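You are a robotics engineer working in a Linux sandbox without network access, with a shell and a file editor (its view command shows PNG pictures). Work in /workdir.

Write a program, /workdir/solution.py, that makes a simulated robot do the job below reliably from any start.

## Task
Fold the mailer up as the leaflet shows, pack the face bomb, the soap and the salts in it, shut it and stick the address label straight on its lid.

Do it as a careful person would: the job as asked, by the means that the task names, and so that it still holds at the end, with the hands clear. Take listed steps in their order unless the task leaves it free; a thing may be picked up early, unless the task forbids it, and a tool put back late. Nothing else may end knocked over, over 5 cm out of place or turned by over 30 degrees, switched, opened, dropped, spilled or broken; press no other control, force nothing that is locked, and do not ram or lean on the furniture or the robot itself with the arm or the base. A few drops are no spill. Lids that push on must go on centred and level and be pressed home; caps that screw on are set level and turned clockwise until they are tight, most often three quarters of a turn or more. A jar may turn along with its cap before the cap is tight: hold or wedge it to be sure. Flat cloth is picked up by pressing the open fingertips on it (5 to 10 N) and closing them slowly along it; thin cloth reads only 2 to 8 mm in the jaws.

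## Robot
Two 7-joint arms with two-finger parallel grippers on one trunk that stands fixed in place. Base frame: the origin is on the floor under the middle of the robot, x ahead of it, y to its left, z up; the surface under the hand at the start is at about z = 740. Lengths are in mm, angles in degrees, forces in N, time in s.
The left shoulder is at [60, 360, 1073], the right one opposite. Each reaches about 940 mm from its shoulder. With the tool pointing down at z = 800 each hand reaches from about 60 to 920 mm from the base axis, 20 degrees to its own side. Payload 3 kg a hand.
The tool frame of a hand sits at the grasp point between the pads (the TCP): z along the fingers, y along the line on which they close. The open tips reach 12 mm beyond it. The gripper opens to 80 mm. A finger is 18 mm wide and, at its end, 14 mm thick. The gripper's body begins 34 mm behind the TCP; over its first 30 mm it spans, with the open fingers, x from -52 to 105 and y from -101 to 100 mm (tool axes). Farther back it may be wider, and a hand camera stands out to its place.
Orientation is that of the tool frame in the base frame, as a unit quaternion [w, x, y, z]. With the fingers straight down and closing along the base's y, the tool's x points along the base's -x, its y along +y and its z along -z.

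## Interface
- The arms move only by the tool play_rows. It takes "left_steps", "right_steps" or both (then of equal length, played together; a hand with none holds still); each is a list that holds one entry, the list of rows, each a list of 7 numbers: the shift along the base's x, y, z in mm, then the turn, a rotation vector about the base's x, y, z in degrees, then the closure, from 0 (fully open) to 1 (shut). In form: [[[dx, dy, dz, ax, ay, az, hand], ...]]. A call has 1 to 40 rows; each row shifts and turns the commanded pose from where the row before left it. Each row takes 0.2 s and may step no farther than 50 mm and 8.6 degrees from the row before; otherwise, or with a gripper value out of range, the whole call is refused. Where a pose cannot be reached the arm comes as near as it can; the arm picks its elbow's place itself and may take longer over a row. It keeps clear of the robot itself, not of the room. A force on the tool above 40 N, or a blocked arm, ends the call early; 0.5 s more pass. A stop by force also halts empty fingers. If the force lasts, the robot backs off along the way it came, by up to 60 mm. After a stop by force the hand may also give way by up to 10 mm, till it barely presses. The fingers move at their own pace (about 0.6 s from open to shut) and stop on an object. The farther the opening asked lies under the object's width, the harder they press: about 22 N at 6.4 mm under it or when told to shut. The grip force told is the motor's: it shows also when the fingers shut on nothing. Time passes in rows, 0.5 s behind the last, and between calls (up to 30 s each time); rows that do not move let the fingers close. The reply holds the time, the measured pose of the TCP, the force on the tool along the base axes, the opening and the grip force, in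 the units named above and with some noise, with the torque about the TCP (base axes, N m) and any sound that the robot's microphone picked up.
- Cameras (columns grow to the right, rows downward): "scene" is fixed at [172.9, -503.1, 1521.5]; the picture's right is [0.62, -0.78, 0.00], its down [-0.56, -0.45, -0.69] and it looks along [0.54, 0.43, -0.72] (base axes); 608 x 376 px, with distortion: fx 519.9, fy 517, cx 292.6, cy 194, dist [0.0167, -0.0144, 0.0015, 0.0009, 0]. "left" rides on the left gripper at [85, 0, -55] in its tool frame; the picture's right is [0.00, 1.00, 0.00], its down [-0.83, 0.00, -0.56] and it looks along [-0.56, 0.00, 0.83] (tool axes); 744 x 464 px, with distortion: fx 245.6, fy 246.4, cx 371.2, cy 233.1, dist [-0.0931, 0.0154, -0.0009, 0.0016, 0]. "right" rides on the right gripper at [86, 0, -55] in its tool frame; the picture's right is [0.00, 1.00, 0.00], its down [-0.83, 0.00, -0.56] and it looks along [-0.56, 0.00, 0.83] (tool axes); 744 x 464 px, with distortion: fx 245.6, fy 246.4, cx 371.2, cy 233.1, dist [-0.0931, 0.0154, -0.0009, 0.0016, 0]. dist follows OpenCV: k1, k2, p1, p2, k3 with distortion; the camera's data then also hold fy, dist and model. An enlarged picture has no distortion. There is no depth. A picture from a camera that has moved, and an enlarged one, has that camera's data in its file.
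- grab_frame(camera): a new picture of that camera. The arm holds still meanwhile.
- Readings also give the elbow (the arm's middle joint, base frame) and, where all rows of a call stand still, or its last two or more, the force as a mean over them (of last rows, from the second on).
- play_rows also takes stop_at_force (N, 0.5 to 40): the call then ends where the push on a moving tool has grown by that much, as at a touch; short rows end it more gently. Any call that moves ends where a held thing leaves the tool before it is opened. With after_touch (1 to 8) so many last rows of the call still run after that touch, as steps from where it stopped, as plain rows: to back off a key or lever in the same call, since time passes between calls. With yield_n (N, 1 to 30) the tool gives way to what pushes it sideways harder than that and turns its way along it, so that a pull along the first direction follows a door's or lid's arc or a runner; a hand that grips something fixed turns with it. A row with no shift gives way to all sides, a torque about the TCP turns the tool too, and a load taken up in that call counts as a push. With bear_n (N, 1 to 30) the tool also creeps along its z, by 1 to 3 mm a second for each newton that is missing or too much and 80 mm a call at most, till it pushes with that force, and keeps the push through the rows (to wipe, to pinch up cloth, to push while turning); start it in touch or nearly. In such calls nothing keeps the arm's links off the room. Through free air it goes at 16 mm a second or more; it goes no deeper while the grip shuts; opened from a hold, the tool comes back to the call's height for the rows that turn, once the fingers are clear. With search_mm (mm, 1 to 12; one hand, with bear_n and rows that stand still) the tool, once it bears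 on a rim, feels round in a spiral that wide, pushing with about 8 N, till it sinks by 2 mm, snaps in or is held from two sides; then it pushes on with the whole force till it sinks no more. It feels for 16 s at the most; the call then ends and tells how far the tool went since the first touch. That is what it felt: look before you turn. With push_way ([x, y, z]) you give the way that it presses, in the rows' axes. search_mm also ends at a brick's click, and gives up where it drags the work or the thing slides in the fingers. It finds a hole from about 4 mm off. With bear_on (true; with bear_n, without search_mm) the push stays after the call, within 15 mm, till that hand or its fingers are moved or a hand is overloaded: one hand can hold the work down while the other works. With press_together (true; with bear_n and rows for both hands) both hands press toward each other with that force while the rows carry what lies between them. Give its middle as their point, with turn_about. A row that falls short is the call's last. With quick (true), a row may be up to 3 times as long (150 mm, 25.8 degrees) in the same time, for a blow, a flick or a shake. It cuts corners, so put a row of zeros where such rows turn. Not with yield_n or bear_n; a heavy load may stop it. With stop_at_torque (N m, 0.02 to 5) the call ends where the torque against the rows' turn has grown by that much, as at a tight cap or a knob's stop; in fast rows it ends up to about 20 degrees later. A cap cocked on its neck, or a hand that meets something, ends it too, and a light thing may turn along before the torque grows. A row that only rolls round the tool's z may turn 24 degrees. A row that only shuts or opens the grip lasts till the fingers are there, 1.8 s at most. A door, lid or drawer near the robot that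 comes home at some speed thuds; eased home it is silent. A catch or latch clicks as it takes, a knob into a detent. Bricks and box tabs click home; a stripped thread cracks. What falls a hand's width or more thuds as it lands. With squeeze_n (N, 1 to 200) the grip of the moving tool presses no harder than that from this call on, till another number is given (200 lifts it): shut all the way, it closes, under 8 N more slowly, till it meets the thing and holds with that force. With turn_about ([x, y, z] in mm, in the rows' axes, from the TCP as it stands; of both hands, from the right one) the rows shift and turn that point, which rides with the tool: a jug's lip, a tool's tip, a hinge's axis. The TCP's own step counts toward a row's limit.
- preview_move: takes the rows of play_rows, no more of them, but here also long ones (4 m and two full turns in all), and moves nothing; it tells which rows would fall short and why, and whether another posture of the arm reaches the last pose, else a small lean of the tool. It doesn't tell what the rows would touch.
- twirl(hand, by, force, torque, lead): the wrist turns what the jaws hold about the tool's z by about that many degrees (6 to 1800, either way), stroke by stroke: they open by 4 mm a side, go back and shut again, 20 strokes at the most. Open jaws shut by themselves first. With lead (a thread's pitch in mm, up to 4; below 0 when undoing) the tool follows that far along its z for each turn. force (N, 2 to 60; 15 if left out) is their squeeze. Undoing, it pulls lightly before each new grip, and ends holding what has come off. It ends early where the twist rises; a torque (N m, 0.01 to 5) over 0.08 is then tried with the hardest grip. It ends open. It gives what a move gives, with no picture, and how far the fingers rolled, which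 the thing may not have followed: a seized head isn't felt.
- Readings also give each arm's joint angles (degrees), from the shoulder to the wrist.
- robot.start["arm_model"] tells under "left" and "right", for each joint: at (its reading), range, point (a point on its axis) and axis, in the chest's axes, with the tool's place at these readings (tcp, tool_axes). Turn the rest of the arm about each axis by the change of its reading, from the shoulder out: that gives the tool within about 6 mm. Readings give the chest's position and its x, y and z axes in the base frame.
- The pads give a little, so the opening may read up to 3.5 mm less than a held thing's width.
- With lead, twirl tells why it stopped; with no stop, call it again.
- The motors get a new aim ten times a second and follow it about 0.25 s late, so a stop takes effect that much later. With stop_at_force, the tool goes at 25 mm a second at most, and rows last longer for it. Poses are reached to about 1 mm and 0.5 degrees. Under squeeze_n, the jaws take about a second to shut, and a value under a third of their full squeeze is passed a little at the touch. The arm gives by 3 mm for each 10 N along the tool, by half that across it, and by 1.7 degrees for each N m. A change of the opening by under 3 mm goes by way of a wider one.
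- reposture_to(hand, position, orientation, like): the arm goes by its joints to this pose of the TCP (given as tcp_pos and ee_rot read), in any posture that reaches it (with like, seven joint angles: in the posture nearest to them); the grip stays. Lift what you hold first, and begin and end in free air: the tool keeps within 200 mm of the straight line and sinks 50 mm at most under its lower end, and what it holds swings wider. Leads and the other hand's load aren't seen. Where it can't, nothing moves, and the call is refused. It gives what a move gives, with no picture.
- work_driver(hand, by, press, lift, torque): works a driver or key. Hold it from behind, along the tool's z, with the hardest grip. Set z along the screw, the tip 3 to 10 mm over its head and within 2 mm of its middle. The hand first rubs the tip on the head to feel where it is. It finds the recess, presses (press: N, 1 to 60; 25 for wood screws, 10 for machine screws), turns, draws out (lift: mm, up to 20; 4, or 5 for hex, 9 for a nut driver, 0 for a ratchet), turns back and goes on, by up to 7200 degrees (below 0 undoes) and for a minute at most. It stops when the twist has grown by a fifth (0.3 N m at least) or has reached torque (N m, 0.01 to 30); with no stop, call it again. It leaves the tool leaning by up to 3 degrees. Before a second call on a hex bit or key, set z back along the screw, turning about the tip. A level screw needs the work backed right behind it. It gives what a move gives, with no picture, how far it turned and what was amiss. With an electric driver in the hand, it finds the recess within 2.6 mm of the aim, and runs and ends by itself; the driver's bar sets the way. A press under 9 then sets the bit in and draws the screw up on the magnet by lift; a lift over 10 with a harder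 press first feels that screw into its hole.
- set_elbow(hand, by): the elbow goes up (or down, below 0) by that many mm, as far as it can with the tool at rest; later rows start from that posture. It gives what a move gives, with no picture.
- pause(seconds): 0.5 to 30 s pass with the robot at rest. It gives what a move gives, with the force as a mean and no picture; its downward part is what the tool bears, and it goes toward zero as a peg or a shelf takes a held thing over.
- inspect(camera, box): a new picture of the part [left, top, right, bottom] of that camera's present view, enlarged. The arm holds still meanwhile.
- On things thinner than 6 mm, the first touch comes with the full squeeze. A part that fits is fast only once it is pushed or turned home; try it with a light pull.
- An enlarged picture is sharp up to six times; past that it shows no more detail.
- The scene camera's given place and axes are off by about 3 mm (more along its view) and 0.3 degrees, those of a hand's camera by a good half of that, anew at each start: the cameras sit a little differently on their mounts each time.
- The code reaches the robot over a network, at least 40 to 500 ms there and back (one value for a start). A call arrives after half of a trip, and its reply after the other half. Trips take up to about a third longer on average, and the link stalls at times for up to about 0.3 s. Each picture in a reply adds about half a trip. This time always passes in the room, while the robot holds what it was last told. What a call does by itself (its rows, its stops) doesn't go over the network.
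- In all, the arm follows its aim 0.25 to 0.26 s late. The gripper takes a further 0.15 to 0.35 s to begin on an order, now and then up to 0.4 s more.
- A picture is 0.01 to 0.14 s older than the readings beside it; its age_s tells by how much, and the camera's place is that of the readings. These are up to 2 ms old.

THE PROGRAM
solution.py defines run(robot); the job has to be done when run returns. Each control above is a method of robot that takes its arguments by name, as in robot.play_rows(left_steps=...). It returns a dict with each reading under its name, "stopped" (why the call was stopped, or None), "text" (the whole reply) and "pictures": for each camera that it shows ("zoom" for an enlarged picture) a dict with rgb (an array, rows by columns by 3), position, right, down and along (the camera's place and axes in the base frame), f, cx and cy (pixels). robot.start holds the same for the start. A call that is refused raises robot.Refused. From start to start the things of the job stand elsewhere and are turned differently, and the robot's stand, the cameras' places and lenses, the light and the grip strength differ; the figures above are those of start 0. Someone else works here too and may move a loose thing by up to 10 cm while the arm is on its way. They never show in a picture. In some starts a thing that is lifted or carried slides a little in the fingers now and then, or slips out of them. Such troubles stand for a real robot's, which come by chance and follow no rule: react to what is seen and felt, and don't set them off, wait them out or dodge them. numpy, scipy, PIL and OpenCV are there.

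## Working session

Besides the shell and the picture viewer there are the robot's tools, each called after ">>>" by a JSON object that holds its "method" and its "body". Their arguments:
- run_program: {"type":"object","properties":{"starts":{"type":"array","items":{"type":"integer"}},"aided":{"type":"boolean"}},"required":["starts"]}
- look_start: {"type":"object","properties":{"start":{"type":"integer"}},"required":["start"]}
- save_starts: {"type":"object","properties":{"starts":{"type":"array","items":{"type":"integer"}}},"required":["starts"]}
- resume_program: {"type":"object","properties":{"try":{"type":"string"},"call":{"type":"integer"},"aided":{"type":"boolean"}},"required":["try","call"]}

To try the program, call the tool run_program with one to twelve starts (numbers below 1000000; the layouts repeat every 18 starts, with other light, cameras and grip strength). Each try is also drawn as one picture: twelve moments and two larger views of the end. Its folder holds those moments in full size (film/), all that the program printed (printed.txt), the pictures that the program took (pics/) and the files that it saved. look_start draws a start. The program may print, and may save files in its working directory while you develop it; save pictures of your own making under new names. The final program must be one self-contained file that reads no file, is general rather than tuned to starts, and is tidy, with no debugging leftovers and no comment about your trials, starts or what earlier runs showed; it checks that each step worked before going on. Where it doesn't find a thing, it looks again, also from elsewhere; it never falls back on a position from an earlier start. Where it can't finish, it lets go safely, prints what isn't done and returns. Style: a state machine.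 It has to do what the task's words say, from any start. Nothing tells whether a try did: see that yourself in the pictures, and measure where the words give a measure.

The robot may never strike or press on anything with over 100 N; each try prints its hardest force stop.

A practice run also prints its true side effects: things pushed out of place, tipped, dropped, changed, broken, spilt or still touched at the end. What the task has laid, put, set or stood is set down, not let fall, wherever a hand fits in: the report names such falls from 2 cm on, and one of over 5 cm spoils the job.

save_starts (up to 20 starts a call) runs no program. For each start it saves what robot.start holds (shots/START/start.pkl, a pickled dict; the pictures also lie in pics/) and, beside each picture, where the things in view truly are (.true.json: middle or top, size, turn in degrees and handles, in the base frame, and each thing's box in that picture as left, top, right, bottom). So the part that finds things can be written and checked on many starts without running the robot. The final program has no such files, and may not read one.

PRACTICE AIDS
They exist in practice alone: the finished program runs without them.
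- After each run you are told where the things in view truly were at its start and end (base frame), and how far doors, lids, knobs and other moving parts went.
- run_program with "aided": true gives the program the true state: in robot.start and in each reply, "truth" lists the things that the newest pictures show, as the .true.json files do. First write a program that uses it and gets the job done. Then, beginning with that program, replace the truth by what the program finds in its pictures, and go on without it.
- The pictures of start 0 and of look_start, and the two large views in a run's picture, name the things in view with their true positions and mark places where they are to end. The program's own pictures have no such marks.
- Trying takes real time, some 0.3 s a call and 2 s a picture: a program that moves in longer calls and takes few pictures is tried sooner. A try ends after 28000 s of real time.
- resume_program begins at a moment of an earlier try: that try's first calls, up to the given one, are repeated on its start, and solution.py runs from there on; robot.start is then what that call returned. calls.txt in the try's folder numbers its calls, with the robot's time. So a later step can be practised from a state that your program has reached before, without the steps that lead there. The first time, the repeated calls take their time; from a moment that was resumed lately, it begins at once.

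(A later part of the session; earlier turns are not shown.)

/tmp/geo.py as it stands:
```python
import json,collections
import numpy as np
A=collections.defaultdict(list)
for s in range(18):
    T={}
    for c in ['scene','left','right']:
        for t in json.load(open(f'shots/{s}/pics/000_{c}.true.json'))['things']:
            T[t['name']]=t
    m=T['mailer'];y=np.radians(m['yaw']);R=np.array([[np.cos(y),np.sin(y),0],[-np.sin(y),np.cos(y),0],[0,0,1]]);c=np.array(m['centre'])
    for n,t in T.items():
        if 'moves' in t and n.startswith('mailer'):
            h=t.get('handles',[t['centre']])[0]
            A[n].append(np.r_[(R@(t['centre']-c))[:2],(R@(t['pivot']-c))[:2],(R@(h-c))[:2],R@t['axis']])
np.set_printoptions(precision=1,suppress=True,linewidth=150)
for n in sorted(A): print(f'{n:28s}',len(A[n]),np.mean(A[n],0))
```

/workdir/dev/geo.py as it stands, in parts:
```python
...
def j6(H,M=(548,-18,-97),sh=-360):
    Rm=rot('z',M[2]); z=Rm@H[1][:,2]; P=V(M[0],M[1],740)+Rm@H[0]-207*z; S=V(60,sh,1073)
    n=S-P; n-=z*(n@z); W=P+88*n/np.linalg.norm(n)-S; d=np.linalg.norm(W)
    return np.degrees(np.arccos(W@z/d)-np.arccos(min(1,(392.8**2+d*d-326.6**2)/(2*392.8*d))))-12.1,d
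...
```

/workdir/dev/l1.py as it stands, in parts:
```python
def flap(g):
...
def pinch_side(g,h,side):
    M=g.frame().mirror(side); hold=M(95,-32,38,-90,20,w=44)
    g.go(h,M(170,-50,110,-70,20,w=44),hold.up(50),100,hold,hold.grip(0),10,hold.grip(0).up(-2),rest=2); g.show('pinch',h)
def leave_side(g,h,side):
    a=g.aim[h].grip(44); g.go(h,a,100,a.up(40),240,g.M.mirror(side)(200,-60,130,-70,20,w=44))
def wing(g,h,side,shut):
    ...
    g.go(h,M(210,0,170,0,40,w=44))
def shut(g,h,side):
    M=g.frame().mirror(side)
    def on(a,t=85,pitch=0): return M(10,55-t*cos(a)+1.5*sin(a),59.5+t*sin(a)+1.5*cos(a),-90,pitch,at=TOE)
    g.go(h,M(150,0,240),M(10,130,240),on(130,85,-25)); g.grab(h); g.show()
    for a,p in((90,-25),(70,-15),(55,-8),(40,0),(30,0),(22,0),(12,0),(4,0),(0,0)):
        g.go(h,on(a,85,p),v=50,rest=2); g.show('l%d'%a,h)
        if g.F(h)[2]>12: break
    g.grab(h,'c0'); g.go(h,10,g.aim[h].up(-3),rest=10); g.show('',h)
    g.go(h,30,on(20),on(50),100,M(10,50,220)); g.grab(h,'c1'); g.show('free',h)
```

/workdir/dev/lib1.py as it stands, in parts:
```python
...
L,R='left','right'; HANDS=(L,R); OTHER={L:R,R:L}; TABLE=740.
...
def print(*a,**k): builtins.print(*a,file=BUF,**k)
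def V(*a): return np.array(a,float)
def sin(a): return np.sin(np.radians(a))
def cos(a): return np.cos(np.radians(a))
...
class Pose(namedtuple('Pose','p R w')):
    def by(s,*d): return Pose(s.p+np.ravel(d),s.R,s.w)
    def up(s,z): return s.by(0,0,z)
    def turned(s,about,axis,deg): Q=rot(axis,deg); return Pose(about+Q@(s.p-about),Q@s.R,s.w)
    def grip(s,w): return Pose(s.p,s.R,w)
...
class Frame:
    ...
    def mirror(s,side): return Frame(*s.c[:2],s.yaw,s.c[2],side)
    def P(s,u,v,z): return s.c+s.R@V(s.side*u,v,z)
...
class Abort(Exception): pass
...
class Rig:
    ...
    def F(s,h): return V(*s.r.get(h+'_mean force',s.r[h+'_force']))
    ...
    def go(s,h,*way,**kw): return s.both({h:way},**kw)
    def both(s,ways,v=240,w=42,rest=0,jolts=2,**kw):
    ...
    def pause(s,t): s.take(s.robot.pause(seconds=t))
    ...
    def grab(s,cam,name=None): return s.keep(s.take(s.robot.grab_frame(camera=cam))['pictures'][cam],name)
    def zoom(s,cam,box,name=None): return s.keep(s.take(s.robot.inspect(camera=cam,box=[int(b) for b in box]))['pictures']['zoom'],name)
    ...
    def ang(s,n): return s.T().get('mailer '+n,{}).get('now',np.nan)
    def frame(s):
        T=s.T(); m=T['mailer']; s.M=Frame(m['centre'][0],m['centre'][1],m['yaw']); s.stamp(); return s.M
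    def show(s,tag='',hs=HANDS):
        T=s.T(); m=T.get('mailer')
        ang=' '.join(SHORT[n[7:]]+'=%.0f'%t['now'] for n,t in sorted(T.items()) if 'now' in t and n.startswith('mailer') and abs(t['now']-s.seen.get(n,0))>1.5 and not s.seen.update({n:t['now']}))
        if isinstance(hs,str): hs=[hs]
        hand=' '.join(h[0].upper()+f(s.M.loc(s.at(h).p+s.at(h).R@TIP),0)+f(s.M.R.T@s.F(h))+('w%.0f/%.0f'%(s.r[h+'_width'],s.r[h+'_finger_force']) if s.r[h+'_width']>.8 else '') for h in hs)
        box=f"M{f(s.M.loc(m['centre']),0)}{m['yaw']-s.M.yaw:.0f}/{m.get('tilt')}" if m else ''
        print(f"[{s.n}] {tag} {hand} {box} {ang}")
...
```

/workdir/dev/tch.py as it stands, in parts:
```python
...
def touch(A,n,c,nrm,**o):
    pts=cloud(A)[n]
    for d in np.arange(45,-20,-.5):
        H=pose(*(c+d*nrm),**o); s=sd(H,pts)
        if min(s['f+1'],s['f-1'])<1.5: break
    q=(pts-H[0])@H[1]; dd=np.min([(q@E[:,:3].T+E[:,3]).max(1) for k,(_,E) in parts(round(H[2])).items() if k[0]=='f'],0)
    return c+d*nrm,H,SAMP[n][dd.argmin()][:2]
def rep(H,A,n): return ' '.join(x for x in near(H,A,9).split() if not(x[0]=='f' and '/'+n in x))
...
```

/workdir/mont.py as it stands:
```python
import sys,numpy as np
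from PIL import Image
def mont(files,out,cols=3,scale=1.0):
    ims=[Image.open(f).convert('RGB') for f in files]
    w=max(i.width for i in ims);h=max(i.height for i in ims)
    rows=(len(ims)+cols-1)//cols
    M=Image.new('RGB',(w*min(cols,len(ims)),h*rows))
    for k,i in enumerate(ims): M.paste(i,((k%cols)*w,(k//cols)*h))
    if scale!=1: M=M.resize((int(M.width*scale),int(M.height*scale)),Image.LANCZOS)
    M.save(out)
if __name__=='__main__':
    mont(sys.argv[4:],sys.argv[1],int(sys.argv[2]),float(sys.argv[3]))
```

```bash
cd /workdir; N=120 ./last | cut -c1-170 | tail -n +8
```

```text
[172] f115 L(-7,87,161)(1.4,-0.9,2.3)w60/0 R(56,-56,37)(-0.5,-0.4,5.1)w3/41 M(1,0,1)0/0 lid=-18 flap=112
[173] f130 L(-8,87,136)(0.5,-0.4,2.5)w60/1 M(1,0,1)0/0 flap=129
[174] f140 L(-7,76,135)(0.4,-0.8,2.0)w34/0 M(1,0,1)0/0 flap=137
[175]  L(-8,75,131)(0.2,-0.3,2.0)w21/3 M(1,0,1)0/0 lid=-13 flap=152
[176]  L(-8,78,129)(0.7,0.1,3.7)w15/2 M(1,0,1)0/0 flap=161
[177]  L(-8,80,129)(-0.6,0.6,1.8)w15/3 M(1,0,1)0/0 
[180] free L(-8,90,205)(-0.2,0.6,-0.1)w80/0 M(1,0,2)0/0 lid=-10 flap=99
[183] pinch R(96,-33,39)(0.7,-0.3,2.8)w9/41 M(1,0,1)0/0 iR=100
[185]  L(-123,134,121)(0.2,0.2,0.0)w70/0 M(-1,1,1)0/0 beL=89
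[186]  L(-115,61,121)(-1.2,3.9,-0.8)w70/0 M(-3,-2,4)2/1 wgL=44 oL=90 tL=89
[187]  L(-88,44,122)(-2.4,1.2,0.1)w70/0 M(-2,-0,4)1/1 wgL=93 lid=9
[189]  L(-55,50,122)(0.1,-1.2,-0.6)w70/0 M(-1,1,1)0/0 wgL=127 lid=-2
[190]  L(-56,50,122)(-0.3,-1.1,0.4)w38/0 M(-1,1,1)0/0 wgL=135 lid=-4
[191]  L(-56,50,122)(-0.6,-0.2,0.5)w18/2 M(-1,1,1)0/0 wgL=156 lid=2
[194] free L(-160,50,122)(0.2,-0.4,-0.5)w80/0 M(-1,1,2)0/0 wgL=91 tR=79
[197] pinch L(-95,-33,39)(-0.7,-0.8,4.9)w9/41 M(0,0,2)0/0 B=88 iL=92 lid=-1
[201]  R(122,135,121)(0.4,0.8,0.0)w70/0 M(0,0,2)0/0 
[202]  R(114,61,121)(1.0,2.6,-0.5)w70/0 M(2,-4,3)-2/1 wgR=46 tR=78
[203]  R(87,44,121)(2.0,1.1,0.1)w70/0 M(1,-2,3)0/1 wgR=94
[205]  R(56,51,122)(-0.1,-2.3,1.6)w71/0 M(0,0,2)1/0 lid=-4 wgR=121
[206]  R(56,52,122)(0.3,-0.6,0.5)w38/2 M(1,1,1)1/0 lid=-0 wgR=134
[207]  R(56,52,122)(0.9,0.3,0.7)w20/2 M(1,0,1)1/0 lid=6 wgR=152
[210] free R(161,52,121)(-0.5,-0.0,-0.2)w80/0 M(0,0,2)0/0 wgR=91
   > 213 right hand out of reach, approached as far as the arm can: row 19 (row 19: the arm is stretched; short by 6.0 mm and 1.0 degrees)
[213] ABORT L(-202,-56,132)(0.4,-0.1,0.0)w44/0 R(12,118,128)(0.1,0.3,0.7) M(0,0,1)0/0 B=84 lid=1
```

```bash
cd /workdir/dev
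python3 - <<'E'
s=open('l1.py').read()
a=s.index("def shut")
s=s[:a]+'''def shut(g,h,side):
    M=g.frame().mirror(side)
    def on(a,t=85): return M(10,55-t*cos(a)+1.5*sin(a),59.5+t*sin(a)+1.5*cos(a),-90,at=TOE)
    g.go(h,M(150,0,220),M(10,105,200),M(10,105,145)); g.grab(h); g.show()
    g.go(h,on(90),on(70),on(55),on(40),v=60); g.show('l40',h)
    for a in(32,27,22,12,4,0):
        g.go(h,on(a),v=30,rest=2); g.show('l%d'%a,h)
        if g.F(h)[2]>12: break
    g.zoom('scene',[150,60,400,260],'c0'); g.go(h,10,g.aim[h].up(-3),rest=10); g.show('',h)
    g.go(h,30,on(20),on(50),100,M(10,50,220)); g.grab(h,'c1'); g.show('free',h)
'''
open('l1.py','w').write(s)
E
cat > m.py <<'E'
def main(g):
    g.go(L,g.M(-230,-30,250,-135,20,w=68))
    print('LID'); flap(g)
    if g.ang('tuck flap')<90: raise Abort()
    pinch_side(g,R,1); wing(g,L,-1,20); leave_side(g,R,1)
    pinch_side(g,L,-1); a=g.aim[L]; g.go(L,20,a.up(5),80,a.by(0,80,5),20,a.by(0,80,0),rest=2); g.grab(L)
    wing(g,R,1,20); leave_side(g,L,-1); shut(g,R,1)
E
./mk lib1.py f1.py p1.py l1.py m.py @41:156; cd ..; python3 - <<'E'
import pickle,glob
for r in(28,30,31,32,35,41):
    d=glob.glob('/workdir/runs/%03d_*'%r)[0]; last=None
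    for e in pickle.load(open(d+'/S.pkl','rb'))['log']:
        for t in e.get('truth',[]):
            if t['name'] in('order pan','soap') and t['centre'][:2]!=last: last=t['centre'][:2]; print(r,e['n'],e.get('clock'),t['name'],last); break
        if r==41 and e['n']>130: break
E
```

```text
041_start17 156 None
28 1 5.8 soap [556.0, 278.0]
30 32 89.7 order pan [556.0, 278.0]
31 46 139.5 order pan [556.0, 278.0]
32 46 139.5 soap [556.0, 278.0]
35 52 154.2 soap [556.0, 278.0]
41 94 264.1 order pan [556.0, 278.0]
41 111 330.0 soap [557.0, 278.0]
41 113 331.9 soap [557.0, 253.0]
```

>>> {"method": "resume_program", "body": {"try": "041_start17", "call": 156, "aided": true}}

```text
start 17: the program ran to its end; ended at 565 s after 66 calls; force stops 2, the hardest at 49 N; side effects: order box flap is still touched; picture: runs/047_start17/film.png
truly, at the start (base frame, mm): mailer middle [548.0, -18.0, 741.0], turned -97.0 degrees; face bomb middle [472.0, 265.0, 756.0], turned -139.0 degrees; mailer inside top [552.0, -18.0, 743.0], turned -97.0 degrees; soap middle [556.0, 278.0, 754.0], turned -81.0 degrees; salts middle [640.0, 292.0, 755.0], turned -81.0 degrees; address label middle [600.0, -459.0, 815.0], turned -70.0 degrees; mailer right wall top middle [530.0, -177.0, 741.0], turned to 0.0 degrees (shut 90.0, open 0.0); mailer right inner wall middle [526.0, -208.0, 741.0], turned to 0.0 degrees (shut 90.0, open 0.0); mailer right outer wall middle [533.0, -144.0, 741.0], turned to -0.0 degrees (shut 90.0, open 0.0); mailer right front ear middle [453.0, -126.0, 741.0], turned to -0.0 degrees (shut 90.0, open 0.0); mailer right back ear middle [616.0, -145.0, 741.0], turned to 0.0 degrees (shut 90.0, open 0.0); mailer right lid wing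 middle [700.0, -144.0, 741.0], turned to 0.0 degrees (shut 90.0, open 0.0); mailer front wall middle [466.0, -8.0, 741.0], turned to 0.0 degrees (shut 90.0, open 0.0); mailer back wall middle [631.0, -27.0, 741.0], turned to -0.0 degrees (shut 90.0, open 0.0); order pan middle [556.0, 278.0, 745.0], turned -81.0 degrees; mailer lid middle [712.0, -37.0, 741.0], turned to -0.0 degrees (shut 90.0, open 0.0)
truly, at the end (base frame, mm): mailer middle [483.0, 64.0, 741.0], turned -95.0 degrees; face bomb middle [500.0, 109.0, 755.0], turned -151.0 degrees; mailer inside top [487.0, 63.0, 743.0], turned -95.0 degrees; soap middle [497.0, 17.0, 753.0], turned -97.0 degrees; salts middle [482.0, 67.0, 754.0], turned -95.0 degrees; address label middle [600.0, -459.0, 815.0], turned -70.0 degrees; mailer lid middle [538.0, 58.0, 852.0], turned to 3.2 degrees (shut 90.0, open 0.0); mailer tuck flap middle [513.0, 61.0, 897.0], turned to 104.6 degrees (shut 90.0, open 0.0); mailer right lid wing middle [509.0, -26.0, 852.0], turned to 91.6 degrees (shut 90.0, open 0.0); mailer back wall middle [538.0, 58.0, 771.0], turned to 87.6 degrees (shut 90.0, open 0.0); mailer left lid wing middle [525.0, 147.0, 852.0], turned to 89.8 degrees (shut 90.0, open 0.0); mailer right wall top middle [474.0, -31.0, 800.0], turned to 77.9 degrees (shut 90.0, open 0.0); mailer left wall top middle [492.0, 159.0, 800.0], turned to 88.2 degrees (shut 90.0, open 0.0); mailer right back ear middle [505.0, -34.0, 770.0], turned to 89.5 degrees (shut 90.0, open 0.0); mailer right inner wall middle [474.0, -27.0, 772.0], turned to 101.3 degrees (shut 90.0, open 0.0); order pan middle [557.0, 253.0, 745.0], turned -83.0 degrees
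truly, parts that move: mailer right wall top turns from 90 (shut) to 0 (open) degrees: 0 at the start, 0 to 81.1 on the way, 77.9 at the end; mailer right inner wall turns from 90 (shut) to 0 (open) degrees: 0 at the start, 0 to 101.3 on the way, 101.3 at the end; mailer right outer wall turns from 90 (shut) to 0 (open) degrees: -0 at the start, -0 to 90.4 on the way, 89.6 at the end; mailer right front ear turns from 90 (shut) to 0 (open) degrees: -0 at the start, -0 to 89.9 on the way, 89.5 at the end; mailer right back ear turns from 90 (shut) to 0 (open) degrees: 0 at the start, 0 to 89.5 on the way, 89.5 at the end; mailer right lid wing turns from 90 (shut) to 0 (open) degrees: 0 at the start, -0.4 to 155.5 on the way, 91.6 at the end; mailer front wall turns from 90 (shut) to 0 (open) degrees: 0 at the start, 0 to 86.6 on the way, 86.2 at the end; mailer back wall turns from 90 (shut) to 0 (open) degrees: -0 at the start, -0 to 91.2 on the way, 87.6 at the end
```

```bash
cd /workdir; N=18 ./last 2 0.8 c0 c1 | cut -c1-170
```

```text
/workdir/runs/047_start17
[191]  L(-57,51,122)(-0.3,0.1,0.4)w20/2 M(1,1,1)0/0 wgL=152 lid=3
[194] free L(-160,50,120)(-0.1,0.8,0.0)w80/0 M(1,1,1)0/0 wgL=90
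[197] pinch L(-94,-33,38)(-0.3,-0.7,4.9)w9/42 M(1,1,2)0/0 B=86 iL=92 lid=-0 tR=78
[201]  R(122,134,121)(-0.0,-0.6,-0.1)w70/0 M(-1,-0,2)0/0 
[202]  R(113,61,121)(0.1,2.5,-1.3)w70/0 M(1,-4,4)-2/1 wgR=44
[203]  R(86,44,121)(2.4,1.3,0.3)w70/0 M(0,-2,3)-1/1 lid=9 wgR=95
[205]  R(54,50,121)(0.5,-0.6,0.0)w70/1 M(-1,-1,1)0/0 lid=-3 wgR=126
[206]  R(55,51,122)(0.6,-0.2,0.0)w40/1 M(-1,-0,2)1/0 wgR=132
[207]  R(55,51,122)(0.4,0.5,0.0)w18/2 M(-1,-1,2)0/0 lid=5 wgR=155
[210] free R(160,51,121)(0.3,0.9,0.6)w80/0 M(-1,-1,1)0/0 wgR=92
[214]  L(-200,-60,132)(0.4,-0.1,0.0)w44/0 R(10,104,146)(0.3,0.2,0.9) M(0,0,1)0/0 lid=0
[215] l40 R(10,-1,118)(0.2,0.6,3.6) M(-0,-68,1)0/0 lid=7
[216] l32 R(10,-5,118)(2.2,3.6,21.7) M(-0,-68,1)0/0 
[218]  R(10,-5,118)(4.6,2.0,27.4) M(-0,-68,2)0/0 flap=106
   STOP 219 row 3 (right hand): the force on the tool passed its limit at 48 N (t
[219] jolt L(-200,-60,132)(0.5,-0.2,0.7)w44/0 R(9,-6,119)(-1.2,0.7,3.8)w14/0 M(-1,-72,2)-1/0 lid=4 flap=103
   STOP 222 row 3 (right hand): the force on the tool passed its limit at 49 N (t
[222] ABORT L(-199,-59,130)(0.3,-0.1,0.3)w44/0 R(8,-6,118)(0.9,0.1,5.4) M(-1,-72,1)0/0 ls: cannot access 'c1.png': No such file or directory
```

```bash
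cd /workdir/dev
python3 - <<'E'
s=open('l1.py').read()
a=s.index("def shut")
s=s[:a]+'''def shut(g):
    M=g.frame()
    def on(a,t=80): return M(30,55-t*cos(a)+1.5*sin(a),59.5+t*sin(a)+1.5*cos(a),90,8,at=HEEL)
    def stop(v,z): return M(-10,v,z,-90,33,w=70,at=HEEL)
    g.both({L:[M(-150,-110,130,-90,25,w=70),stop(-85,90),stop(-75,40)],R:[M(200,0,220,0,10),M(120,100,220,60,8),M(30,100,200,90,8),M(30,100,145,90,8)]})
    g.go(L,20,stop(-58,38)); g.grab(L,'c0'); g.show()
    g.go(R,on(90),on(70),on(55),on(40),v=60); g.show('l40')
    for a in(32,27,22,12,4,0):
        g.go(R,on(a),v=20,rest=2); g.show('l%d'%a)
        if g.F(R)[2]>8: break
    g.grab(L,'c1')
    if a>20:
        g.go(R,20,on(36)); g.go(L,30,stop(-64,38),stop(-64,66),10,stop(-48,66),rest=2); g.show('funnel')
        for a in(30,22): g.go(R,on(a),v=20,rest=2); g.show('l%d'%a)
        g.go(L,30,stop(-75,66))
        for a in(12,4,0):
            g.go(R,on(a),v=20,rest=2); g.show('l%d'%a)
            if g.F(R)[2]>12: break
    g.go(R,10,g.aim[R].up(-3),rest=10); g.show('',R)
    g.go(R,30,on(20),on(50),100,M(30,50,220,90,8)); g.grab(L,'c2'); g.show('free',R); g.pause(20); g.show()
'''
open('l1.py','w').write(s)
E
cat > m.py <<'E'
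def main(g):
    shut(g)
E
./mk lib1.py f1.py p1.py l1.py m.py @47:212
```

```text
047_start17 212 547.9
```

>>> {"method": "resume_program", "body": {"try": "047_start17", "call": 212, "aided": true}}

```text
start 17: the program ran to its end; ended at 603 s after 18 calls; force stops 0; side effects: none; picture: runs/048_start17/film.png
truly, at the start (base frame, mm): mailer middle [548.0, -18.0, 741.0], turned -97.0 degrees; face bomb middle [472.0, 265.0, 756.0], turned -139.0 degrees; mailer inside top [552.0, -18.0, 743.0], turned -97.0 degrees; soap middle [556.0, 278.0, 754.0], turned -81.0 degrees; salts middle [640.0, 292.0, 755.0], turned -81.0 degrees; address label middle [600.0, -459.0, 815.0], turned -70.0 degrees; mailer right wall top middle [530.0, -177.0, 741.0], turned to 0.0 degrees (shut 90.0, open 0.0); mailer right inner wall middle [526.0, -208.0, 741.0], turned to 0.0 degrees (shut 90.0, open 0.0); mailer right outer wall middle [533.0, -144.0, 741.0], turned to -0.0 degrees (shut 90.0, open 0.0); mailer right front ear middle [453.0, -126.0, 741.0], turned to -0.0 degrees (shut 90.0, open 0.0); mailer right back ear middle [616.0, -145.0, 741.0], turned to 0.0 degrees (shut 90.0, open 0.0); mailer right lid wing middle [700.0, -144.0, 741.0], turned to 0.0 degrees (shut 90.0, open 0.0); mailer front wall middle [466.0, -8.0, 741.0], turned to 0.0 degrees (shut 90.0, open 0.0); mailer back wall middle [631.0, -27.0, 741.0], turned to -0.0 degrees (shut 90.0, open 0.0); order pan middle [556.0, 278.0, 745.0], turned -81.0 degrees; mailer lid middle [712.0, -37.0, 741.0], turned to -0.0 degrees (shut 90.0, open 0.0)
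truly, at the end (base frame, mm): mailer middle [552.0, 56.0, 741.0], turned -96.0 degrees; face bomb middle [569.0, 101.0, 755.0], turned -150.0 degrees; mailer inside top [556.0, 56.0, 743.0], turned -96.0 degrees; salts middle [552.0, 59.0, 754.0], turned -95.0 degrees; address label middle [600.0, -459.0, 815.0], turned -70.0 degrees; mailer front wall middle [497.0, 62.0, 770.0], turned to 87.3 degrees (shut 90.0, open 0.0); mailer tuck flap middle [514.0, 60.0, 867.0], turned to 76.9 degrees (shut 90.0, open 0.0); mailer lid middle [570.0, 54.0, 839.0], turned to 39.2 degrees (shut 90.0, open 0.0); mailer left lid wing middle [562.0, 142.0, 826.0], turned to 89.8 degrees (shut 90.0, open 0.0); mailer left wall top middle [561.0, 151.0, 800.0], turned to 88.1 degrees (shut 90.0, open 0.0); mailer left inner wall middle [561.0, 147.0, 771.0], turned to 91.2 degrees (shut 90.0, open 0.0); mailer left outer wall middle [562.0, 154.0, 771.0], turned to 89.5 degrees (shut 90.0, open 0.0); mailer right lid wing middle [545.0, -30.0, 826.0], turned to 91.7 degrees (shut 90.0, open 0.0); mailer right wall top middle [542.0, -39.0, 800.0], turned to 77.8 degrees (shut 90.0, open 0.0); mailer right inner wall middle [542.0, -35.0, 772.0], turned to 101.3 degrees (shut 90.0, open 0.0); mailer right outer wall middle [542.0, -42.0, 771.0], turned to 89.6 degrees (shut 90.0, open 0.0)
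truly, parts that move: mailer right wall top turns from 90 (shut) to 0 (open) degrees: 0 at the start, 0 to 81.1 on the way, 77.8 at the end; mailer right inner wall turns from 90 (shut) to 0 (open) degrees: 0 at the start, 0 to 101.3 on the way, 101.3 at the end; mailer right outer wall turns from 90 (shut) to 0 (open) degrees: -0 at the start, -0 to 90.4 on the way, 89.6 at the end; mailer right front ear turns from 90 (shut) to 0 (open) degrees: -0 at the start, -0 to 89.9 on the way, 89.5 at the end; mailer right back ear turns from 90 (shut) to 0 (open) degrees: 0 at the start, 0 to 0 on the way, 0 at the end; mailer right lid wing turns from 90 (shut) to 0 (open) degrees: 0 at the start, -0.4 to 155.5 on the way, 91.7 at the end; mailer front wall turns from 90 (shut) to 0 (open) degrees: 0 at the start, 0 to 87.7 on the way, 87.3 at the end; mailer back wall turns from 90 (shut) to 0 (open) degrees: -0 at the start, -0 to 91.3 on the way, 91.3 at the end
```

```bash
cd /workdir; N=28 ./last 3 0.6 c0 c1 c2 | cut -c1-170
```

```text
/workdir/runs/048_start17
[215]  L(-11,-66,34)(0.7,0.9,0.6)w70/0 R(32,100,144)(-0.3,0.3,-0.5) M(0,0,1)0/0 F=86 feL=89 iL=91 oL=90 tL=88 feR=90 iR=101 wgR=92 flap=100
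[216] l40 L(-11,-67,34)(-0.2,-3.5,-0.5)w70/0 R(30,3,113)(-0.3,2.4,1.6) M(1,3,9)0/8 B=91 wgL=90 lid=45 tR=78
[217] l32 L(-11,-67,34)(-0.2,-3.2,-0.9)w70/0 R(30,-3,103)(0.3,2.8,1.8) M(1,3,8)0/7 lid=55 oR=90
[218] l27 L(-11,-67,34)(-0.2,-3.5,-0.6)w70/0 R(30,-8,98)(0.9,3.0,2.4) M(1,3,9)0/8 lid=61
[219] l22 L(-11,-67,34)(-0.2,-3.4,-0.8)w70/0 R(30,-8,97)(0.4,5.7,10.4) M(1,3,8)0/7 
[222] funnel L(-9,-57,63)(0.1,-4.3,2.0)w70/0 R(30,0,108)(-0.3,2.7,2.3) M(1,-5,1)0/0 lid=48
[223] l30 L(-9,-57,63)(-0.3,-5.2,1.8)w70/0 R(30,-1,108)(-0.0,9.4,10.7) M(1,-5,2)-1/0 
[224] l22 L(-9,-59,62)(-0.4,-9.7,-1.8)w70/0 R(30,-2,106)(4.5,11.6,26.3) M(2,-6,1)-1/0 lid=50
[226] l12 L(-10,-88,57)(-2.6,-13.4,-9.8)w70/0 R(30,-9,90)(1.3,9.8,20.2) M(0,-2,2)-1/0 lid=65 flap=55
[227]  R(30,-8,87)(1.4,11.9,21.6) M(1,-1,3)-1/2 lid=69 flap=49
[229] free R(30,49,222)(-0.4,-0.2,-0.1) M(1,-3,1)-1/0 lid=39 flap=77
[230]  L(-10,-82,62)(-0.0,0.0,-0.1)w70/0 R(31,49,222)(-0.0,0.0,0.0) M(1,-3,1)-1/0 
```

View /workdir/pics/m.png

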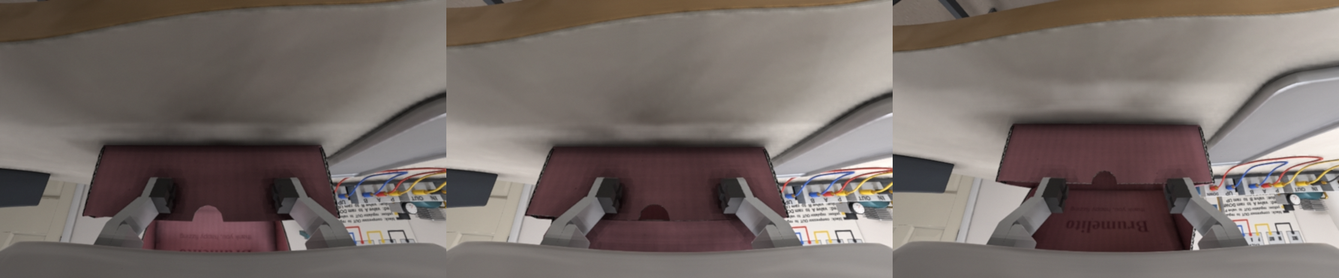

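```bash
cd /workdir/runs/048_start17; ls film; python3 - <<'E'
from PIL import Image
import glob
fs=sorted(glob.glob('film/*'))
print(Image.open(fs[0]).size)
E
python3 /workdir/mont.py /workdir/pics/m2.png 3 0.7 $(ls film/* | sed -n '3,8p')
```

```text
00_419s.png
01_441s.png
02_441s.png
03_465s.png
04_496s.png
05_496s.png
06_522s.png
07_522s.png
08_553s.png
09_603s.png
10_603s.png
11_603s.png
(640, 400)
```

View /workdir/pics/m2.png

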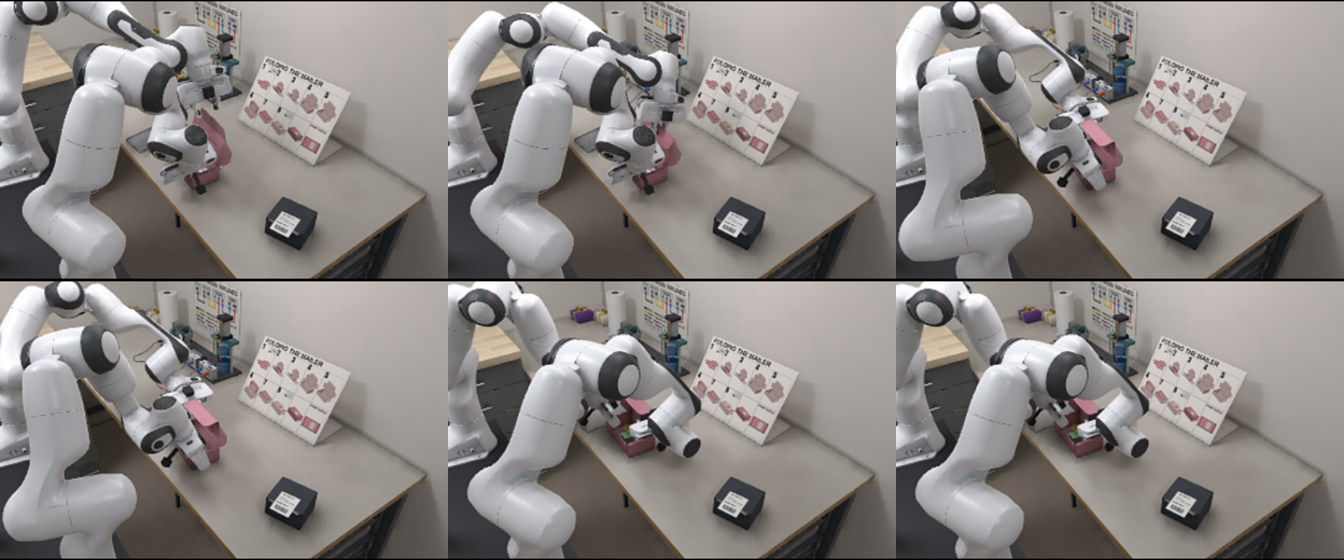

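```bash
cd /workdir/dev; python3 - <<'E'
s=open('l1.py').read()
a=s.index("    g.go(L,20,stop(-58,38))")
s=s[:a]+'''    g.go(L,30,stop(-59,53))
    g.go(R,on(90),on(70),on(55),on(40),30,on(30),v=60,rest=2); g.grab(L,'c0'); g.show('l30')
    g.go(L,30,stop(-59,72),15,stop(-46,74),rest=2); g.show('tucked')
    for a in(25,20): g.go(R,on(a),v=20,rest=2); g.show('l%d'%a)
    g.grab(L,'c1')
    if g.F(R)[2]>10: raise Abort()
    g.go(L,30,stop(-62,74),stop(-62,53))
    for a in(12,6,3,0):
        g.go(R,on(a),v=20,rest=2); g.show('l%d'%a)
        if g.F(R)[2]>12: break
    g.go(R,10,g.aim[R].up(-3),rest=10); g.show('',R)
    g.go(R,30,on(20),on(50),100,M(30,50,220,90,8)); g.grab(L,'c2'); g.show('free',R); g.pause(20); g.show()
'''
open('l1.py','w').write(s)
E
./mk lib1.py f1.py p1.py l1.py m.py @47:212
```

```text
047_start17 212 547.9
```

>>> {"method": "resume_program", "body": {"try": "047_start17", "call": 212, "aided": true}}

```text
start 17: the program ran to its end; ended at 601 s after 17 calls; force stops 0; side effects: none; picture: runs/049_start17/film.png
truly, at the start (base frame, mm): mailer middle [548.0, -18.0, 741.0], turned -97.0 degrees; face bomb middle [472.0, 265.0, 756.0], turned -139.0 degrees; mailer inside top [552.0, -18.0, 743.0], turned -97.0 degrees; soap middle [556.0, 278.0, 754.0], turned -81.0 degrees; salts middle [640.0, 292.0, 755.0], turned -81.0 degrees; address label middle [600.0, -459.0, 815.0], turned -70.0 degrees; mailer right wall top middle [530.0, -177.0, 741.0], turned to 0.0 degrees (shut 90.0, open 0.0); mailer right inner wall middle [526.0, -208.0, 741.0], turned to 0.0 degrees (shut 90.0, open 0.0); mailer right outer wall middle [533.0, -144.0, 741.0], turned to -0.0 degrees (shut 90.0, open 0.0); mailer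 right front ear middle [453.0, -126.0, 741.0], turned to -0.0 degrees (shut 90.0, open 0.0); mailer right back ear middle [616.0, -145.0, 741.0], turned to 0.0 degrees (shut 90.0, open 0.0); mailer right lid wing middle [700.0, -144.0, 741.0], turned to 0.0 degrees (shut 90.0, open 0.0); mailer front wall middle [466.0, -8.0, 741.0], turned to 0.0 degrees (shut 90.0, open 0.0); mailer back wall middle [631.0, -27.0, 741.0], turned to -0.0 degrees (shut 90.0, open 0.0); order pan middle [556.0, 278.0, 745.0], turned -81.0 degrees; mailer lid middle [712.0, -37.0, 741.0], turned to -0.0 degrees (shut 90.0, open 0.0)
truly, at the end (base frame, mm): mailer middle [554.0, 57.0, 741.0], turned -95.0 degrees; salts middle [554.0, 60.0, 754.0], turned -95.0 degrees; address label middle [600.0, -459.0, 815.0], turned -70.0 degrees; mailer front wall middle [498.0, 62.0, 770.0], turned to 86.4 degrees (shut 90.0, open 0.0); mailer tuck flap middle [509.0, 61.0, 834.0], turned to 99.8 degrees (shut 90.0, open 0.0); mailer lid middle [563.0, 56.0, 829.0], turned to 54.8 degrees (shut 90.0, open 0.0); mailer left wall top middle [563.0, 152.0, 800.0], turned to 88.1 degrees (shut 90.0, open 0.0); mailer left inner wall middle [562.0, 148.0, 771.0], turned to 91.2 degrees (shut 90.0, open 0.0); mailer left outer wall middle [563.0, 155.0, 771.0], turned to 89.5 degrees (shut 90.0, open 0.0); mailer right lid wing middle [543.0, -29.0, 811.0], turned to 91.7 degrees (shut 90.0, open 0.0); mailer right inner wall middle [546.0, -34.0, 772.0], turned to 101.5 degrees (shut 90.0, open 0.0); mailer right wall top middle [545.0, -38.0, 800.0], turned to 77.6 degrees (shut 90.0, open 0.0); mailer back wall middle [607.0, 52.0, 771.0], turned to 91.3 degrees (shut 90.0, open 0.0); mailer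 right outer wall middle [545.0, -41.0, 771.0], turned to 89.6 degrees (shut 90.0, open 0.0); order pan middle [557.0, 253.0, 745.0], turned -83.0 degrees; mailer leaflet middle [1012.0, -52.0, 873.0], turned -85.0 degrees
truly, parts that move: mailer right wall top turns from 90 (shut) to 0 (open) degrees: 0 at the start, 0 to 77.9 on the way, 77.6 at the end; mailer right inner wall turns from 90 (shut) to 0 (open) degrees: 0 at the start, 0 to 101.5 on the way, 101.5 at the end; mailer right outer wall turns from 90 (shut) to 0 (open) degrees: -0 at the start, -0 to 89.7 on the way, 89.6 at the end; mailer right front ear turns from 90 (shut) to 0 (open) degrees: -0 at the start, -0 to -0 on the way, -0 at the end; mailer right back ear turns from 90 (shut) to 0 (open) degrees: 0 at the start, 0 to 89.5 on the way, 89.5 at the end; mailer right lid wing turns from 90 (shut) to 0 (open) degrees: 0 at the start, 0 to 91.7 on the way, 91.7 at the end; mailer front wall turns from 90 (shut) to 0 (open) degrees: 0 at the start, 0 to 86.4 on the way, 86.4 at the end; mailer back wall turns from 90 (shut) to 0 (open) degrees: -0 at the start, -0 to 91.3 on the way, 91.3 at the end
```

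```bash
cd /workdir; N=28 ./last 3 0.6 c0 c1 c2 | cut -c1-170
```

```text
/workdir/runs/049_start17
[216] l30 L(-11,-67,48)(-0.7,-2.0,0.4)w70/0 R(30,-5,100)(0.1,2.4,1.2) M(-1,-1,2)0/0 B=91 F=86 feL=89 wgL=90 lid=57 beR=90 iR=102 wgR=92 oR=90 tR=78 flap=100
[217] tucked L(-10,-54,69)(0.1,-0.5,0.2)w70/0 R(30,-5,100)(-0.4,0.7,2.5) M(0,-1,1)0/0 tL=88 flap=111
[218] l25 L(-10,-54,69)(-0.2,-1.0,-0.1)w70/0 R(30,-9,94)(0.7,1.7,1.6) M(0,-1,1)0/0 lid=63
[219] l20 L(-10,-54,69)(0.1,-1.6,-0.1)w70/0 R(30,-12,89)(0.3,0.8,2.9) M(-1,-1,1)0/0 lid=67
[222] l12 L(-10,-70,50)(0.1,0.1,0.5)w70/0 R(30,-15,77)(0.6,-0.3,2.2) M(-1,-1,1)0/0 lid=76 flap=99
[223] l6 L(-10,-70,50)(0.1,-0.3,0.2)w70/0 R(30,-16,70)(0.1,0.8,2.6) M(0,-1,1)0/0 lid=81
[224] l3 L(-10,-70,50)(0.1,-0.4,0.1)w70/0 R(30,-17,65)(0.2,-0.9,2.1) M(0,-1,1)0/0 lid=86
[225] l0 L(-10,-70,50)(0.4,0.1,0.1)w70/0 R(30,-17,60)(0.2,0.1,2.6) M(0,-1,1)0/0 lid=90
[226]  R(30,-17,59)(1.0,-1.4,5.1) M(0,-1,1)0/0 
[228] free R(30,49,219)(0.8,-0.2,0.0) M(0,-1,1)0/0 iL=91 oL=90 lid=55
[229]  L(-10,-70,50)(0.0,-0.0,-0.0)w70/0 R(30,49,219)(-0.0,-0.0,0.0) M(0,-1,1)0/0 
```

```bash
cd /workdir/dev
cat > m.py <<'E'
def main(g):
    M=g.frame()
    def on(a,t=80): return M(30,55-t*cos(a)+1.5*sin(a),59.5+t*sin(a)+1.5*cos(a),90,8,at=HEEL)
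    def stop(v,z): return M(-10,v,z,-90,33,w=70,at=HEEL)
    def tuck(a,p,r=38): d=90-a+p; return stop(54-104.5*cos(a)-r*sin(d)+1.5*cos(d),59.5+104.5*sin(a)+r*cos(d)+1.5*sin(d))
    g.both({L:[stop(-100,70),stop(-100,120)],R:[on(70),on(42)]},v=80); g.grab(L); g.show()
    g.go(L,tuck(42,60),tuck(42,77),v=50); g.show()
    for a,p in((40,88),(36,98),(31,108),(26,108),(21,108)):
        g.both({L:[tuck(a,p,min(38,a*1.5))],R:[on(a)]},v=50,rest=1); g.show('l%d'%a)
    if g.F(R)[2]>10: raise Abort()
    g.go(L,30,stop(-70,76),100,stop(-120,70))
    for a in(12,6,3,0):
        g.go(R,on(a),v=20,rest=2); g.show('l%d'%a,R)
        if g.F(R)[2]>12: break
    for k in range(2): g.go(R,10,g.aim[R].up(-3),rest=10); g.show('',R)
    g.go(R,20,on(3),rest=5); g.show('',R)
    g.go(R,30,on(20),on(50),100,M(30,50,220,90,8)); g.grab(L,'c2'); g.show('free',R); g.pause(20); g.show()
E
./mk lib1.py f1.py p1.py l1.py m.py @48:230
```

```text
048_start17 230 602.5
```

>>> {"method": "resume_program", "body": {"try": "048_start17", "call": 230, "aided": true}}

```text
start 17: the program ran to its end; ended at 654 s after 19 calls; force stops 0; side effects: none; picture: runs/050_start17/film.png
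truly, at the start (base frame, mm): mailer middle [548.0, -18.0, 741.0], turned -97.0 degrees; face bomb middle [472.0, 265.0, 756.0], turned -139.0 degrees; mailer inside top [552.0, -18.0, 743.0], turned -97.0 degrees; soap middle [556.0, 278.0, 754.0], turned -81.0 degrees; salts middle [640.0, 292.0, 755.0], turned -81.0 degrees; address label middle [600.0, -459.0, 815.0], turned -70.0 degrees; mailer right wall top middle [530.0, -177.0, 741.0], turned to 0.0 degrees (shut 90.0, open 0.0); mailer right inner wall middle [526.0, -208.0, 741.0], turned to 0.0 degrees (shut 90.0, open 0.0); mailer right outer wall middle [533.0, -144.0, 741.0], turned to -0.0 degrees (shut 90.0, open 0.0); mailer right front ear middle [453.0, -126.0, 741.0], turned to -0.0 degrees (shut 90.0, open 0.0); mailer right back ear middle [616.0, -145.0, 741.0], turned to 0.0 degrees (shut 90.0, open 0.0); mailer right lid wing middle [700.0, -144.0, 741.0], turned to 0.0 degrees (shut 90.0, open 0.0); mailer front wall middle [466.0, -8.0, 741.0], turned to 0.0 degrees (shut 90.0, open 0.0); mailer back wall middle [631.0, -27.0, 741.0], turned to -0.0 degrees (shut 90.0, open 0.0); order pan middle [556.0, 278.0, 745.0], turned -81.0 degrees; mailer lid middle [712.0, -37.0, 741.0], turned to -0.0 degrees (shut 90.0, open 0.0)
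truly, at the end (base frame, mm): mailer middle [550.0, 56.0, 741.0], turned -96.0 degrees; salts middle [550.0, 59.0, 754.0], turned -95.0 degrees; address label middle [600.0, -459.0, 815.0], turned -70.0 degrees; mailer tuck flap middle [502.0, 61.0, 814.0], turned to 102.1 degrees (shut 90.0, open 0.0); mailer front wall middle [495.0, 62.0, 770.0], turned to 87.2 degrees (shut 90.0, open 0.0); mailer lid middle [554.0, 55.0, 819.0], turned to 66.5 degrees (shut 90.0, open 0.0); mailer left wall top middle [560.0, 151.0, 800.0], turned to 88.1 degrees (shut 90.0, open 0.0); mailer left inner wall middle [560.0, 147.0, 771.0], turned to 91.2 degrees (shut 90.0, open 0.0); mailer right lid wing middle [536.0, -30.0, 800.0], turned to 91.6 degrees (shut 90.0, open 0.0); mailer left outer wall middle [560.0, 154.0, 771.0], turned to 89.5 degrees (shut 90.0, open 0.0); mailer right wall top middle [540.0, -39.0, 800.0], turned to 77.8 degrees (shut 90.0, open 0.0); mailer right inner wall middle [540.0, -35.0, 772.0], turned to 101.4 degrees (shut 90.0, open 0.0); mailer right outer wall middle [540.0, -42.0, 771.0], turned to 89.6 degrees (shut 90.0, open 0.0); mailer back wall middle [603.0, 50.0, 771.0], turned to 91.3 degrees (shut 90.0, open 0.0); order pan middle [557.0, 253.0, 745.0], turned -83.0 degrees; mailer leaflet middle [1012.0, -52.0, 873.0], turned -85.0 degrees
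truly, parts that move: mailer right wall top turns from 90 (shut) to 0 (open) degrees: 0 at the start, 0 to 77.9 on the way, 77.8 at the end; mailer right inner wall turns from 90 (shut) to 0 (open) degrees: 0 at the start, 0 to 101.4 on the way, 101.4 at the end; mailer right outer wall turns from 90 (shut) to 0 (open) degrees: -0 at the start, -0 to 89.6 on the way, 89.6 at the end; mailer right front ear turns from 90 (shut) to 0 (open) degrees: -0 at the start, -0 to -0 on the way, -0 at the end; mailer right back ear turns from 90 (shut) to 0 (open) degrees: 0 at the start, 0 to 89.5 on the way, 89.5 at the end; mailer right lid wing turns from 90 (shut) to 0 (open) degrees: 0 at the start, 0 to 91.7 on the way, 91.6 at the end; mailer front wall turns from 90 (shut) to 0 (open) degrees: 0 at the start, 0 to 87.7 on the way, 87.2 at the end; mailer back wall turns from 90 (shut) to 0 (open) degrees: -0 at the start, -0 to 91.3 on the way, 91.3 at the end
```

```bash
cd /workdir; N=28 ./last | cut -c1-170
```

```text
/workdir/runs/050_start17
[232]  L(-10,-107,115)(0.2,-0.3,0.7)w70/0 R(30,4,115)(-0.2,1.1,0.0) M(0,-2,1)0/0 B=91 F=87 wgL=90 lid=44 beR=90 iR=101 wgR=92 oR=90 tR=78 flap=77
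[233]  L(-11,-63,105)(-0.4,0.2,-0.6)w70/0 R(31,5,115)(1.0,0.1,0.8) M(0,-2,1)0/0 flap=85
[234] l40 L(-10,-60,95)(0.3,-0.1,-0.2)w70/0 R(31,3,113)(0.2,0.0,0.0) M(0,-3,1)0/0 tL=88 lid=45 flap=96
[235] l36 L(-10,-57,85)(0.3,-0.6,-0.5)w70/0 R(30,-1,109)(-0.1,1.0,0.4) M(0,-3,1)0/0 feL=89 lid=49 flap=104
[236] l31 L(-10,-53,74)(-0.3,-0.8,1.5)w70/0 R(31,-4,103)(0.1,0.2,-0.4) M(0,-2,1)0/0 lid=54 flap=113
[237] l26 L(-10,-54,64)(-0.2,-0.7,-0.1)w70/0 R(31,-9,97)(-0.0,-0.8,2.4) M(0,-2,1)0/0 lid=60
[238] l21 L(-9,-55,63)(0.6,-0.3,3.4)w70/0 R(31,-11,90)(0.2,1.4,1.4) M(0,-2,1)0/0 lid=66
[240] l12 R(30,-15,79)(-0.2,-0.2,2.4) M(0,-2,1)0/0 lid=74 flap=100
[241] l6 R(30,-16,71)(0.7,0.2,2.4) M(0,-2,1)0/0 lid=81 flap=97
[242] l3 R(30,-17,66)(0.6,-0.6,2.6) M(0,-2,1)0/0 lid=85 flap=95
[243] l0 R(30,-17,63)(0.4,-1.1,2.5) M(0,-2,1)0/0 lid=88
[244]  R(30,-17,60)(0.1,-0.3,2.3) M(0,-2,1)0/0 lid=91
[245]  R(30,-17,59)(2.6,-2.9,9.2) M(0,-2,1)0/0 
[246]  R(31,-16,66)(-0.0,0.1,1.5) M(0,-2,1)0/0 lid=85
[248] free R(30,50,222)(0.7,-0.2,0.1) M(0,-2,1)0/0 iL=91 oL=90 lid=66 flap=102
[249]  L(-10,-126,66)(-0.1,-0.0,-0.0)w70/0 R(30,50,222)(0.0,-0.0,0.0) M(0,-2,1)0/0 
```

```bash
cd /workdir/dev
cat > t.py <<'E'
from tch import *
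for w,lid,hd,pi,ro,z,r in[(-10,-18,0,28,0,120,36),(0,-5,0,28,0,120,36),(20,5,-15,28,0,120,36),(45,8,-35,28,0,120,35),(70,6,-50,28,0,120,34),(90,3,-62,28,0,120,33),(110,-2,-72,28,0,120,32),(125,-5,-80,28,0,120,32)]:
    A=dict(front=87,back=90,lid=lid,wingR=w,outR=90,topR=90,inR=90,beR=90,feR=90); t=np.radians(w)
    p,H,k=touch(A,'wingR',V(87+r*np.cos(t),54-65*np.sin(np.radians(lid))-r*np.sin(t),z),V(np.sin(t),np.cos(t),0),head=hd,pitch=pi,roll=ro)
    print(w,p,hd,pi,k,rep(H,A,'wingR'),'| j6 %.0f'%j6(H)[0])
E
python3 t.py
```

```text
-10 [117. 109. 120.] 0 28 [136. 193.]  | j6 25
0 [123.  85. 120.] 0 28 [136. 193.]  | j6 22
20 [128.  55. 120.] -15 28 [126. 196.]  | j6 9
45 [126.  34. 120.] -35 28 [123. 197.]  | j6 -4
70 [117.  22. 120.] -50 28 [126. 196.]  | j6 -10
90 [106.  18. 120.] -62 28 [129. 195.]  | j6 -10
110 [ 92.  20. 120.] -72 28 [123. 178.]  | j6 -7
125 [ 82.  24. 120.] -80 28 [126. 178.]  | j6 -3
```

```bash
cd /workdir/dev; cp l1.py l1_old.py; cat > l1.py <<'E'
def pinch_side(g,h,side):
    M=g.frame().mirror(side); hold=M(95,-30,38,-90,25,w=44)
    g.go(h,M(170,-50,110,-70,25,w=44),hold.up(50),100,hold,hold.grip(0),10,hold.grip(0).up(-2),rest=2); g.show('pinch',h)
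def leave_side(g,h,side):
    a=g.aim[h].grip(44); g.go(h,a,100,a.up(40),240,g.M.mirror(side)(200,-60,130,-70,25,w=44))
WING=[(185,108,120,0,28),(117,108,120,0,28),(119,80,120,0,28),(126,55,120,-15,28),(125,34,120,-35,28),(116,22,120,-50,28),(105,18,120,-62,28),(92,20,120,-72,28),(82,24,120,-80,28)]
def wing(g,h,side):
    M=g.frame().mirror(side); P=[M(*p) for p in WING]
    g.go(h,M(200,0,150,-20,28),P[0],100,P[1]); g.go(h,*P[2:5],v=60); g.grab(h,'g0'+h); g.show('',h)
    g.go(h,*P[5:],v=60,rest=10); g.show('',h)
    g.go(h,*P[7:4:-1],M(150,10,120,-40,28),M(200,0,150,-20,28),v=100); g.grab(h,'g1'+h); g.show('free',h)
def flap(g,h,side):
    M=g.frame().mirror(side)
    def palm(v,z,w=80): return M(20,v,z-35,0,20,w=w)
    def held(lid,flap,w=0): return palm(55-104.5*sin(lid),113+104.5*cos(lid),w).turned(M.P(0,55-104.5*sin(lid),59.5+104.5*cos(lid)),M.R[:,0],lid+flap)
    g.go(h,M(150,30,260,0,20,w=80),held(-5,5,80).up(60),100,held(-5,5,80)); g.go(h,held(-5,5))
    g.go(h,held(-20,32),held(-30,55),v=50,rest=10); g.grab(h); g.show('bent',h)
    g.go(h,held(-15,26),v=50); g.go(h,held(-15,26,80)); g.go(h,palm(84,216),v=60); g.show('above',h)
    g.go(h,palm(84,208),palm(70,198),v=20); g.show('',h)
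    g.go(h,palm(58,180),palm(48,164),v=40,rest=2); g.grab(h,'f1'); g.show('',h)
    g.go(h,palm(58,190),palm(50,260),M(150,60,260,0,20),v=100); g.grab(h,'f2'); g.show('free',h)
def shut(g):
    M=g.frame()
    def on(a,t=80): return M(30,55-t*cos(a)+1.5*sin(a),59.5+t*sin(a)+1.5*cos(a),90,8,at=HEEL)
    def stop(v,z): return M(-10,v,z,-90,33,w=70,at=HEEL)
    def tuck(a,p,r=38): d=90-a+p; return stop(54-104.5*cos(a)-r*sin(d)+1.5*cos(d),59.5+104.5*sin(a)+r*cos(d)+1.5*sin(d))
    g.both({L:[M(-150,-110,130,-90,25,w=70),stop(-85,90),stop(-75,53)],R:[M(200,60,220,20,10),M(120,120,220,60,8),M(30,110,200,90,8),M(30,110,145,90,8)]})
    g.go(L,30,stop(-59,53))
    g.go(R,on(90),on(70),on(55),v=60); g.grab(R,'c0'); g.show('l55')
    g.go(L,stop(-100,53),stop(-100,120),v=100); g.go(R,on(42),v=40); g.grab(L); g.show('l42')
    g.go(L,tuck(45,45),tuck(45,60),v=50); g.show()
    for a,p in((40,78),(36,92),(31,102),(26,104),(21,104)):
        g.both({L:[tuck(a+3,p,min(38,a*1.4))],R:[on(a)]},v=50,rest=1); g.show('l%d'%a)
        if g.F(R)[2]>15: raise Abort()
    g.go(L,30,stop(-70,76),100,stop(-120,70))
    for a in(12,6,0):
        g.go(R,on(a),v=20,rest=2); g.show('l%d'%a,R)
        if g.F(R)[2]>15: break
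    for k in range(2): g.go(R,10,g.aim[R].up(-3),rest=10); g.show('',R)
    g.go(R,20,on(3),rest=5); g.show('',R)
    g.go(R,30,on(20),on(50),100,M(30,50,220,90,8)); g.grab(L,'c2'); g.show('free',R); g.pause(20); g.show()
E
cat > m.py <<'E'
def main(g):
    g.go(L,g.M(-230,-30,200,-160,20))
    pinch_side(g,R,1); wing(g,L,-1); leave_side(g,R,1); pinch_side(g,L,-1); wing(g,R,1); flap(g,R,1); leave_side(g,L,-1); shut(g)
E
./mk lib1.py f1.py p1.py l1.py m.py @41:156
```

```text
041_start17 156 None
```

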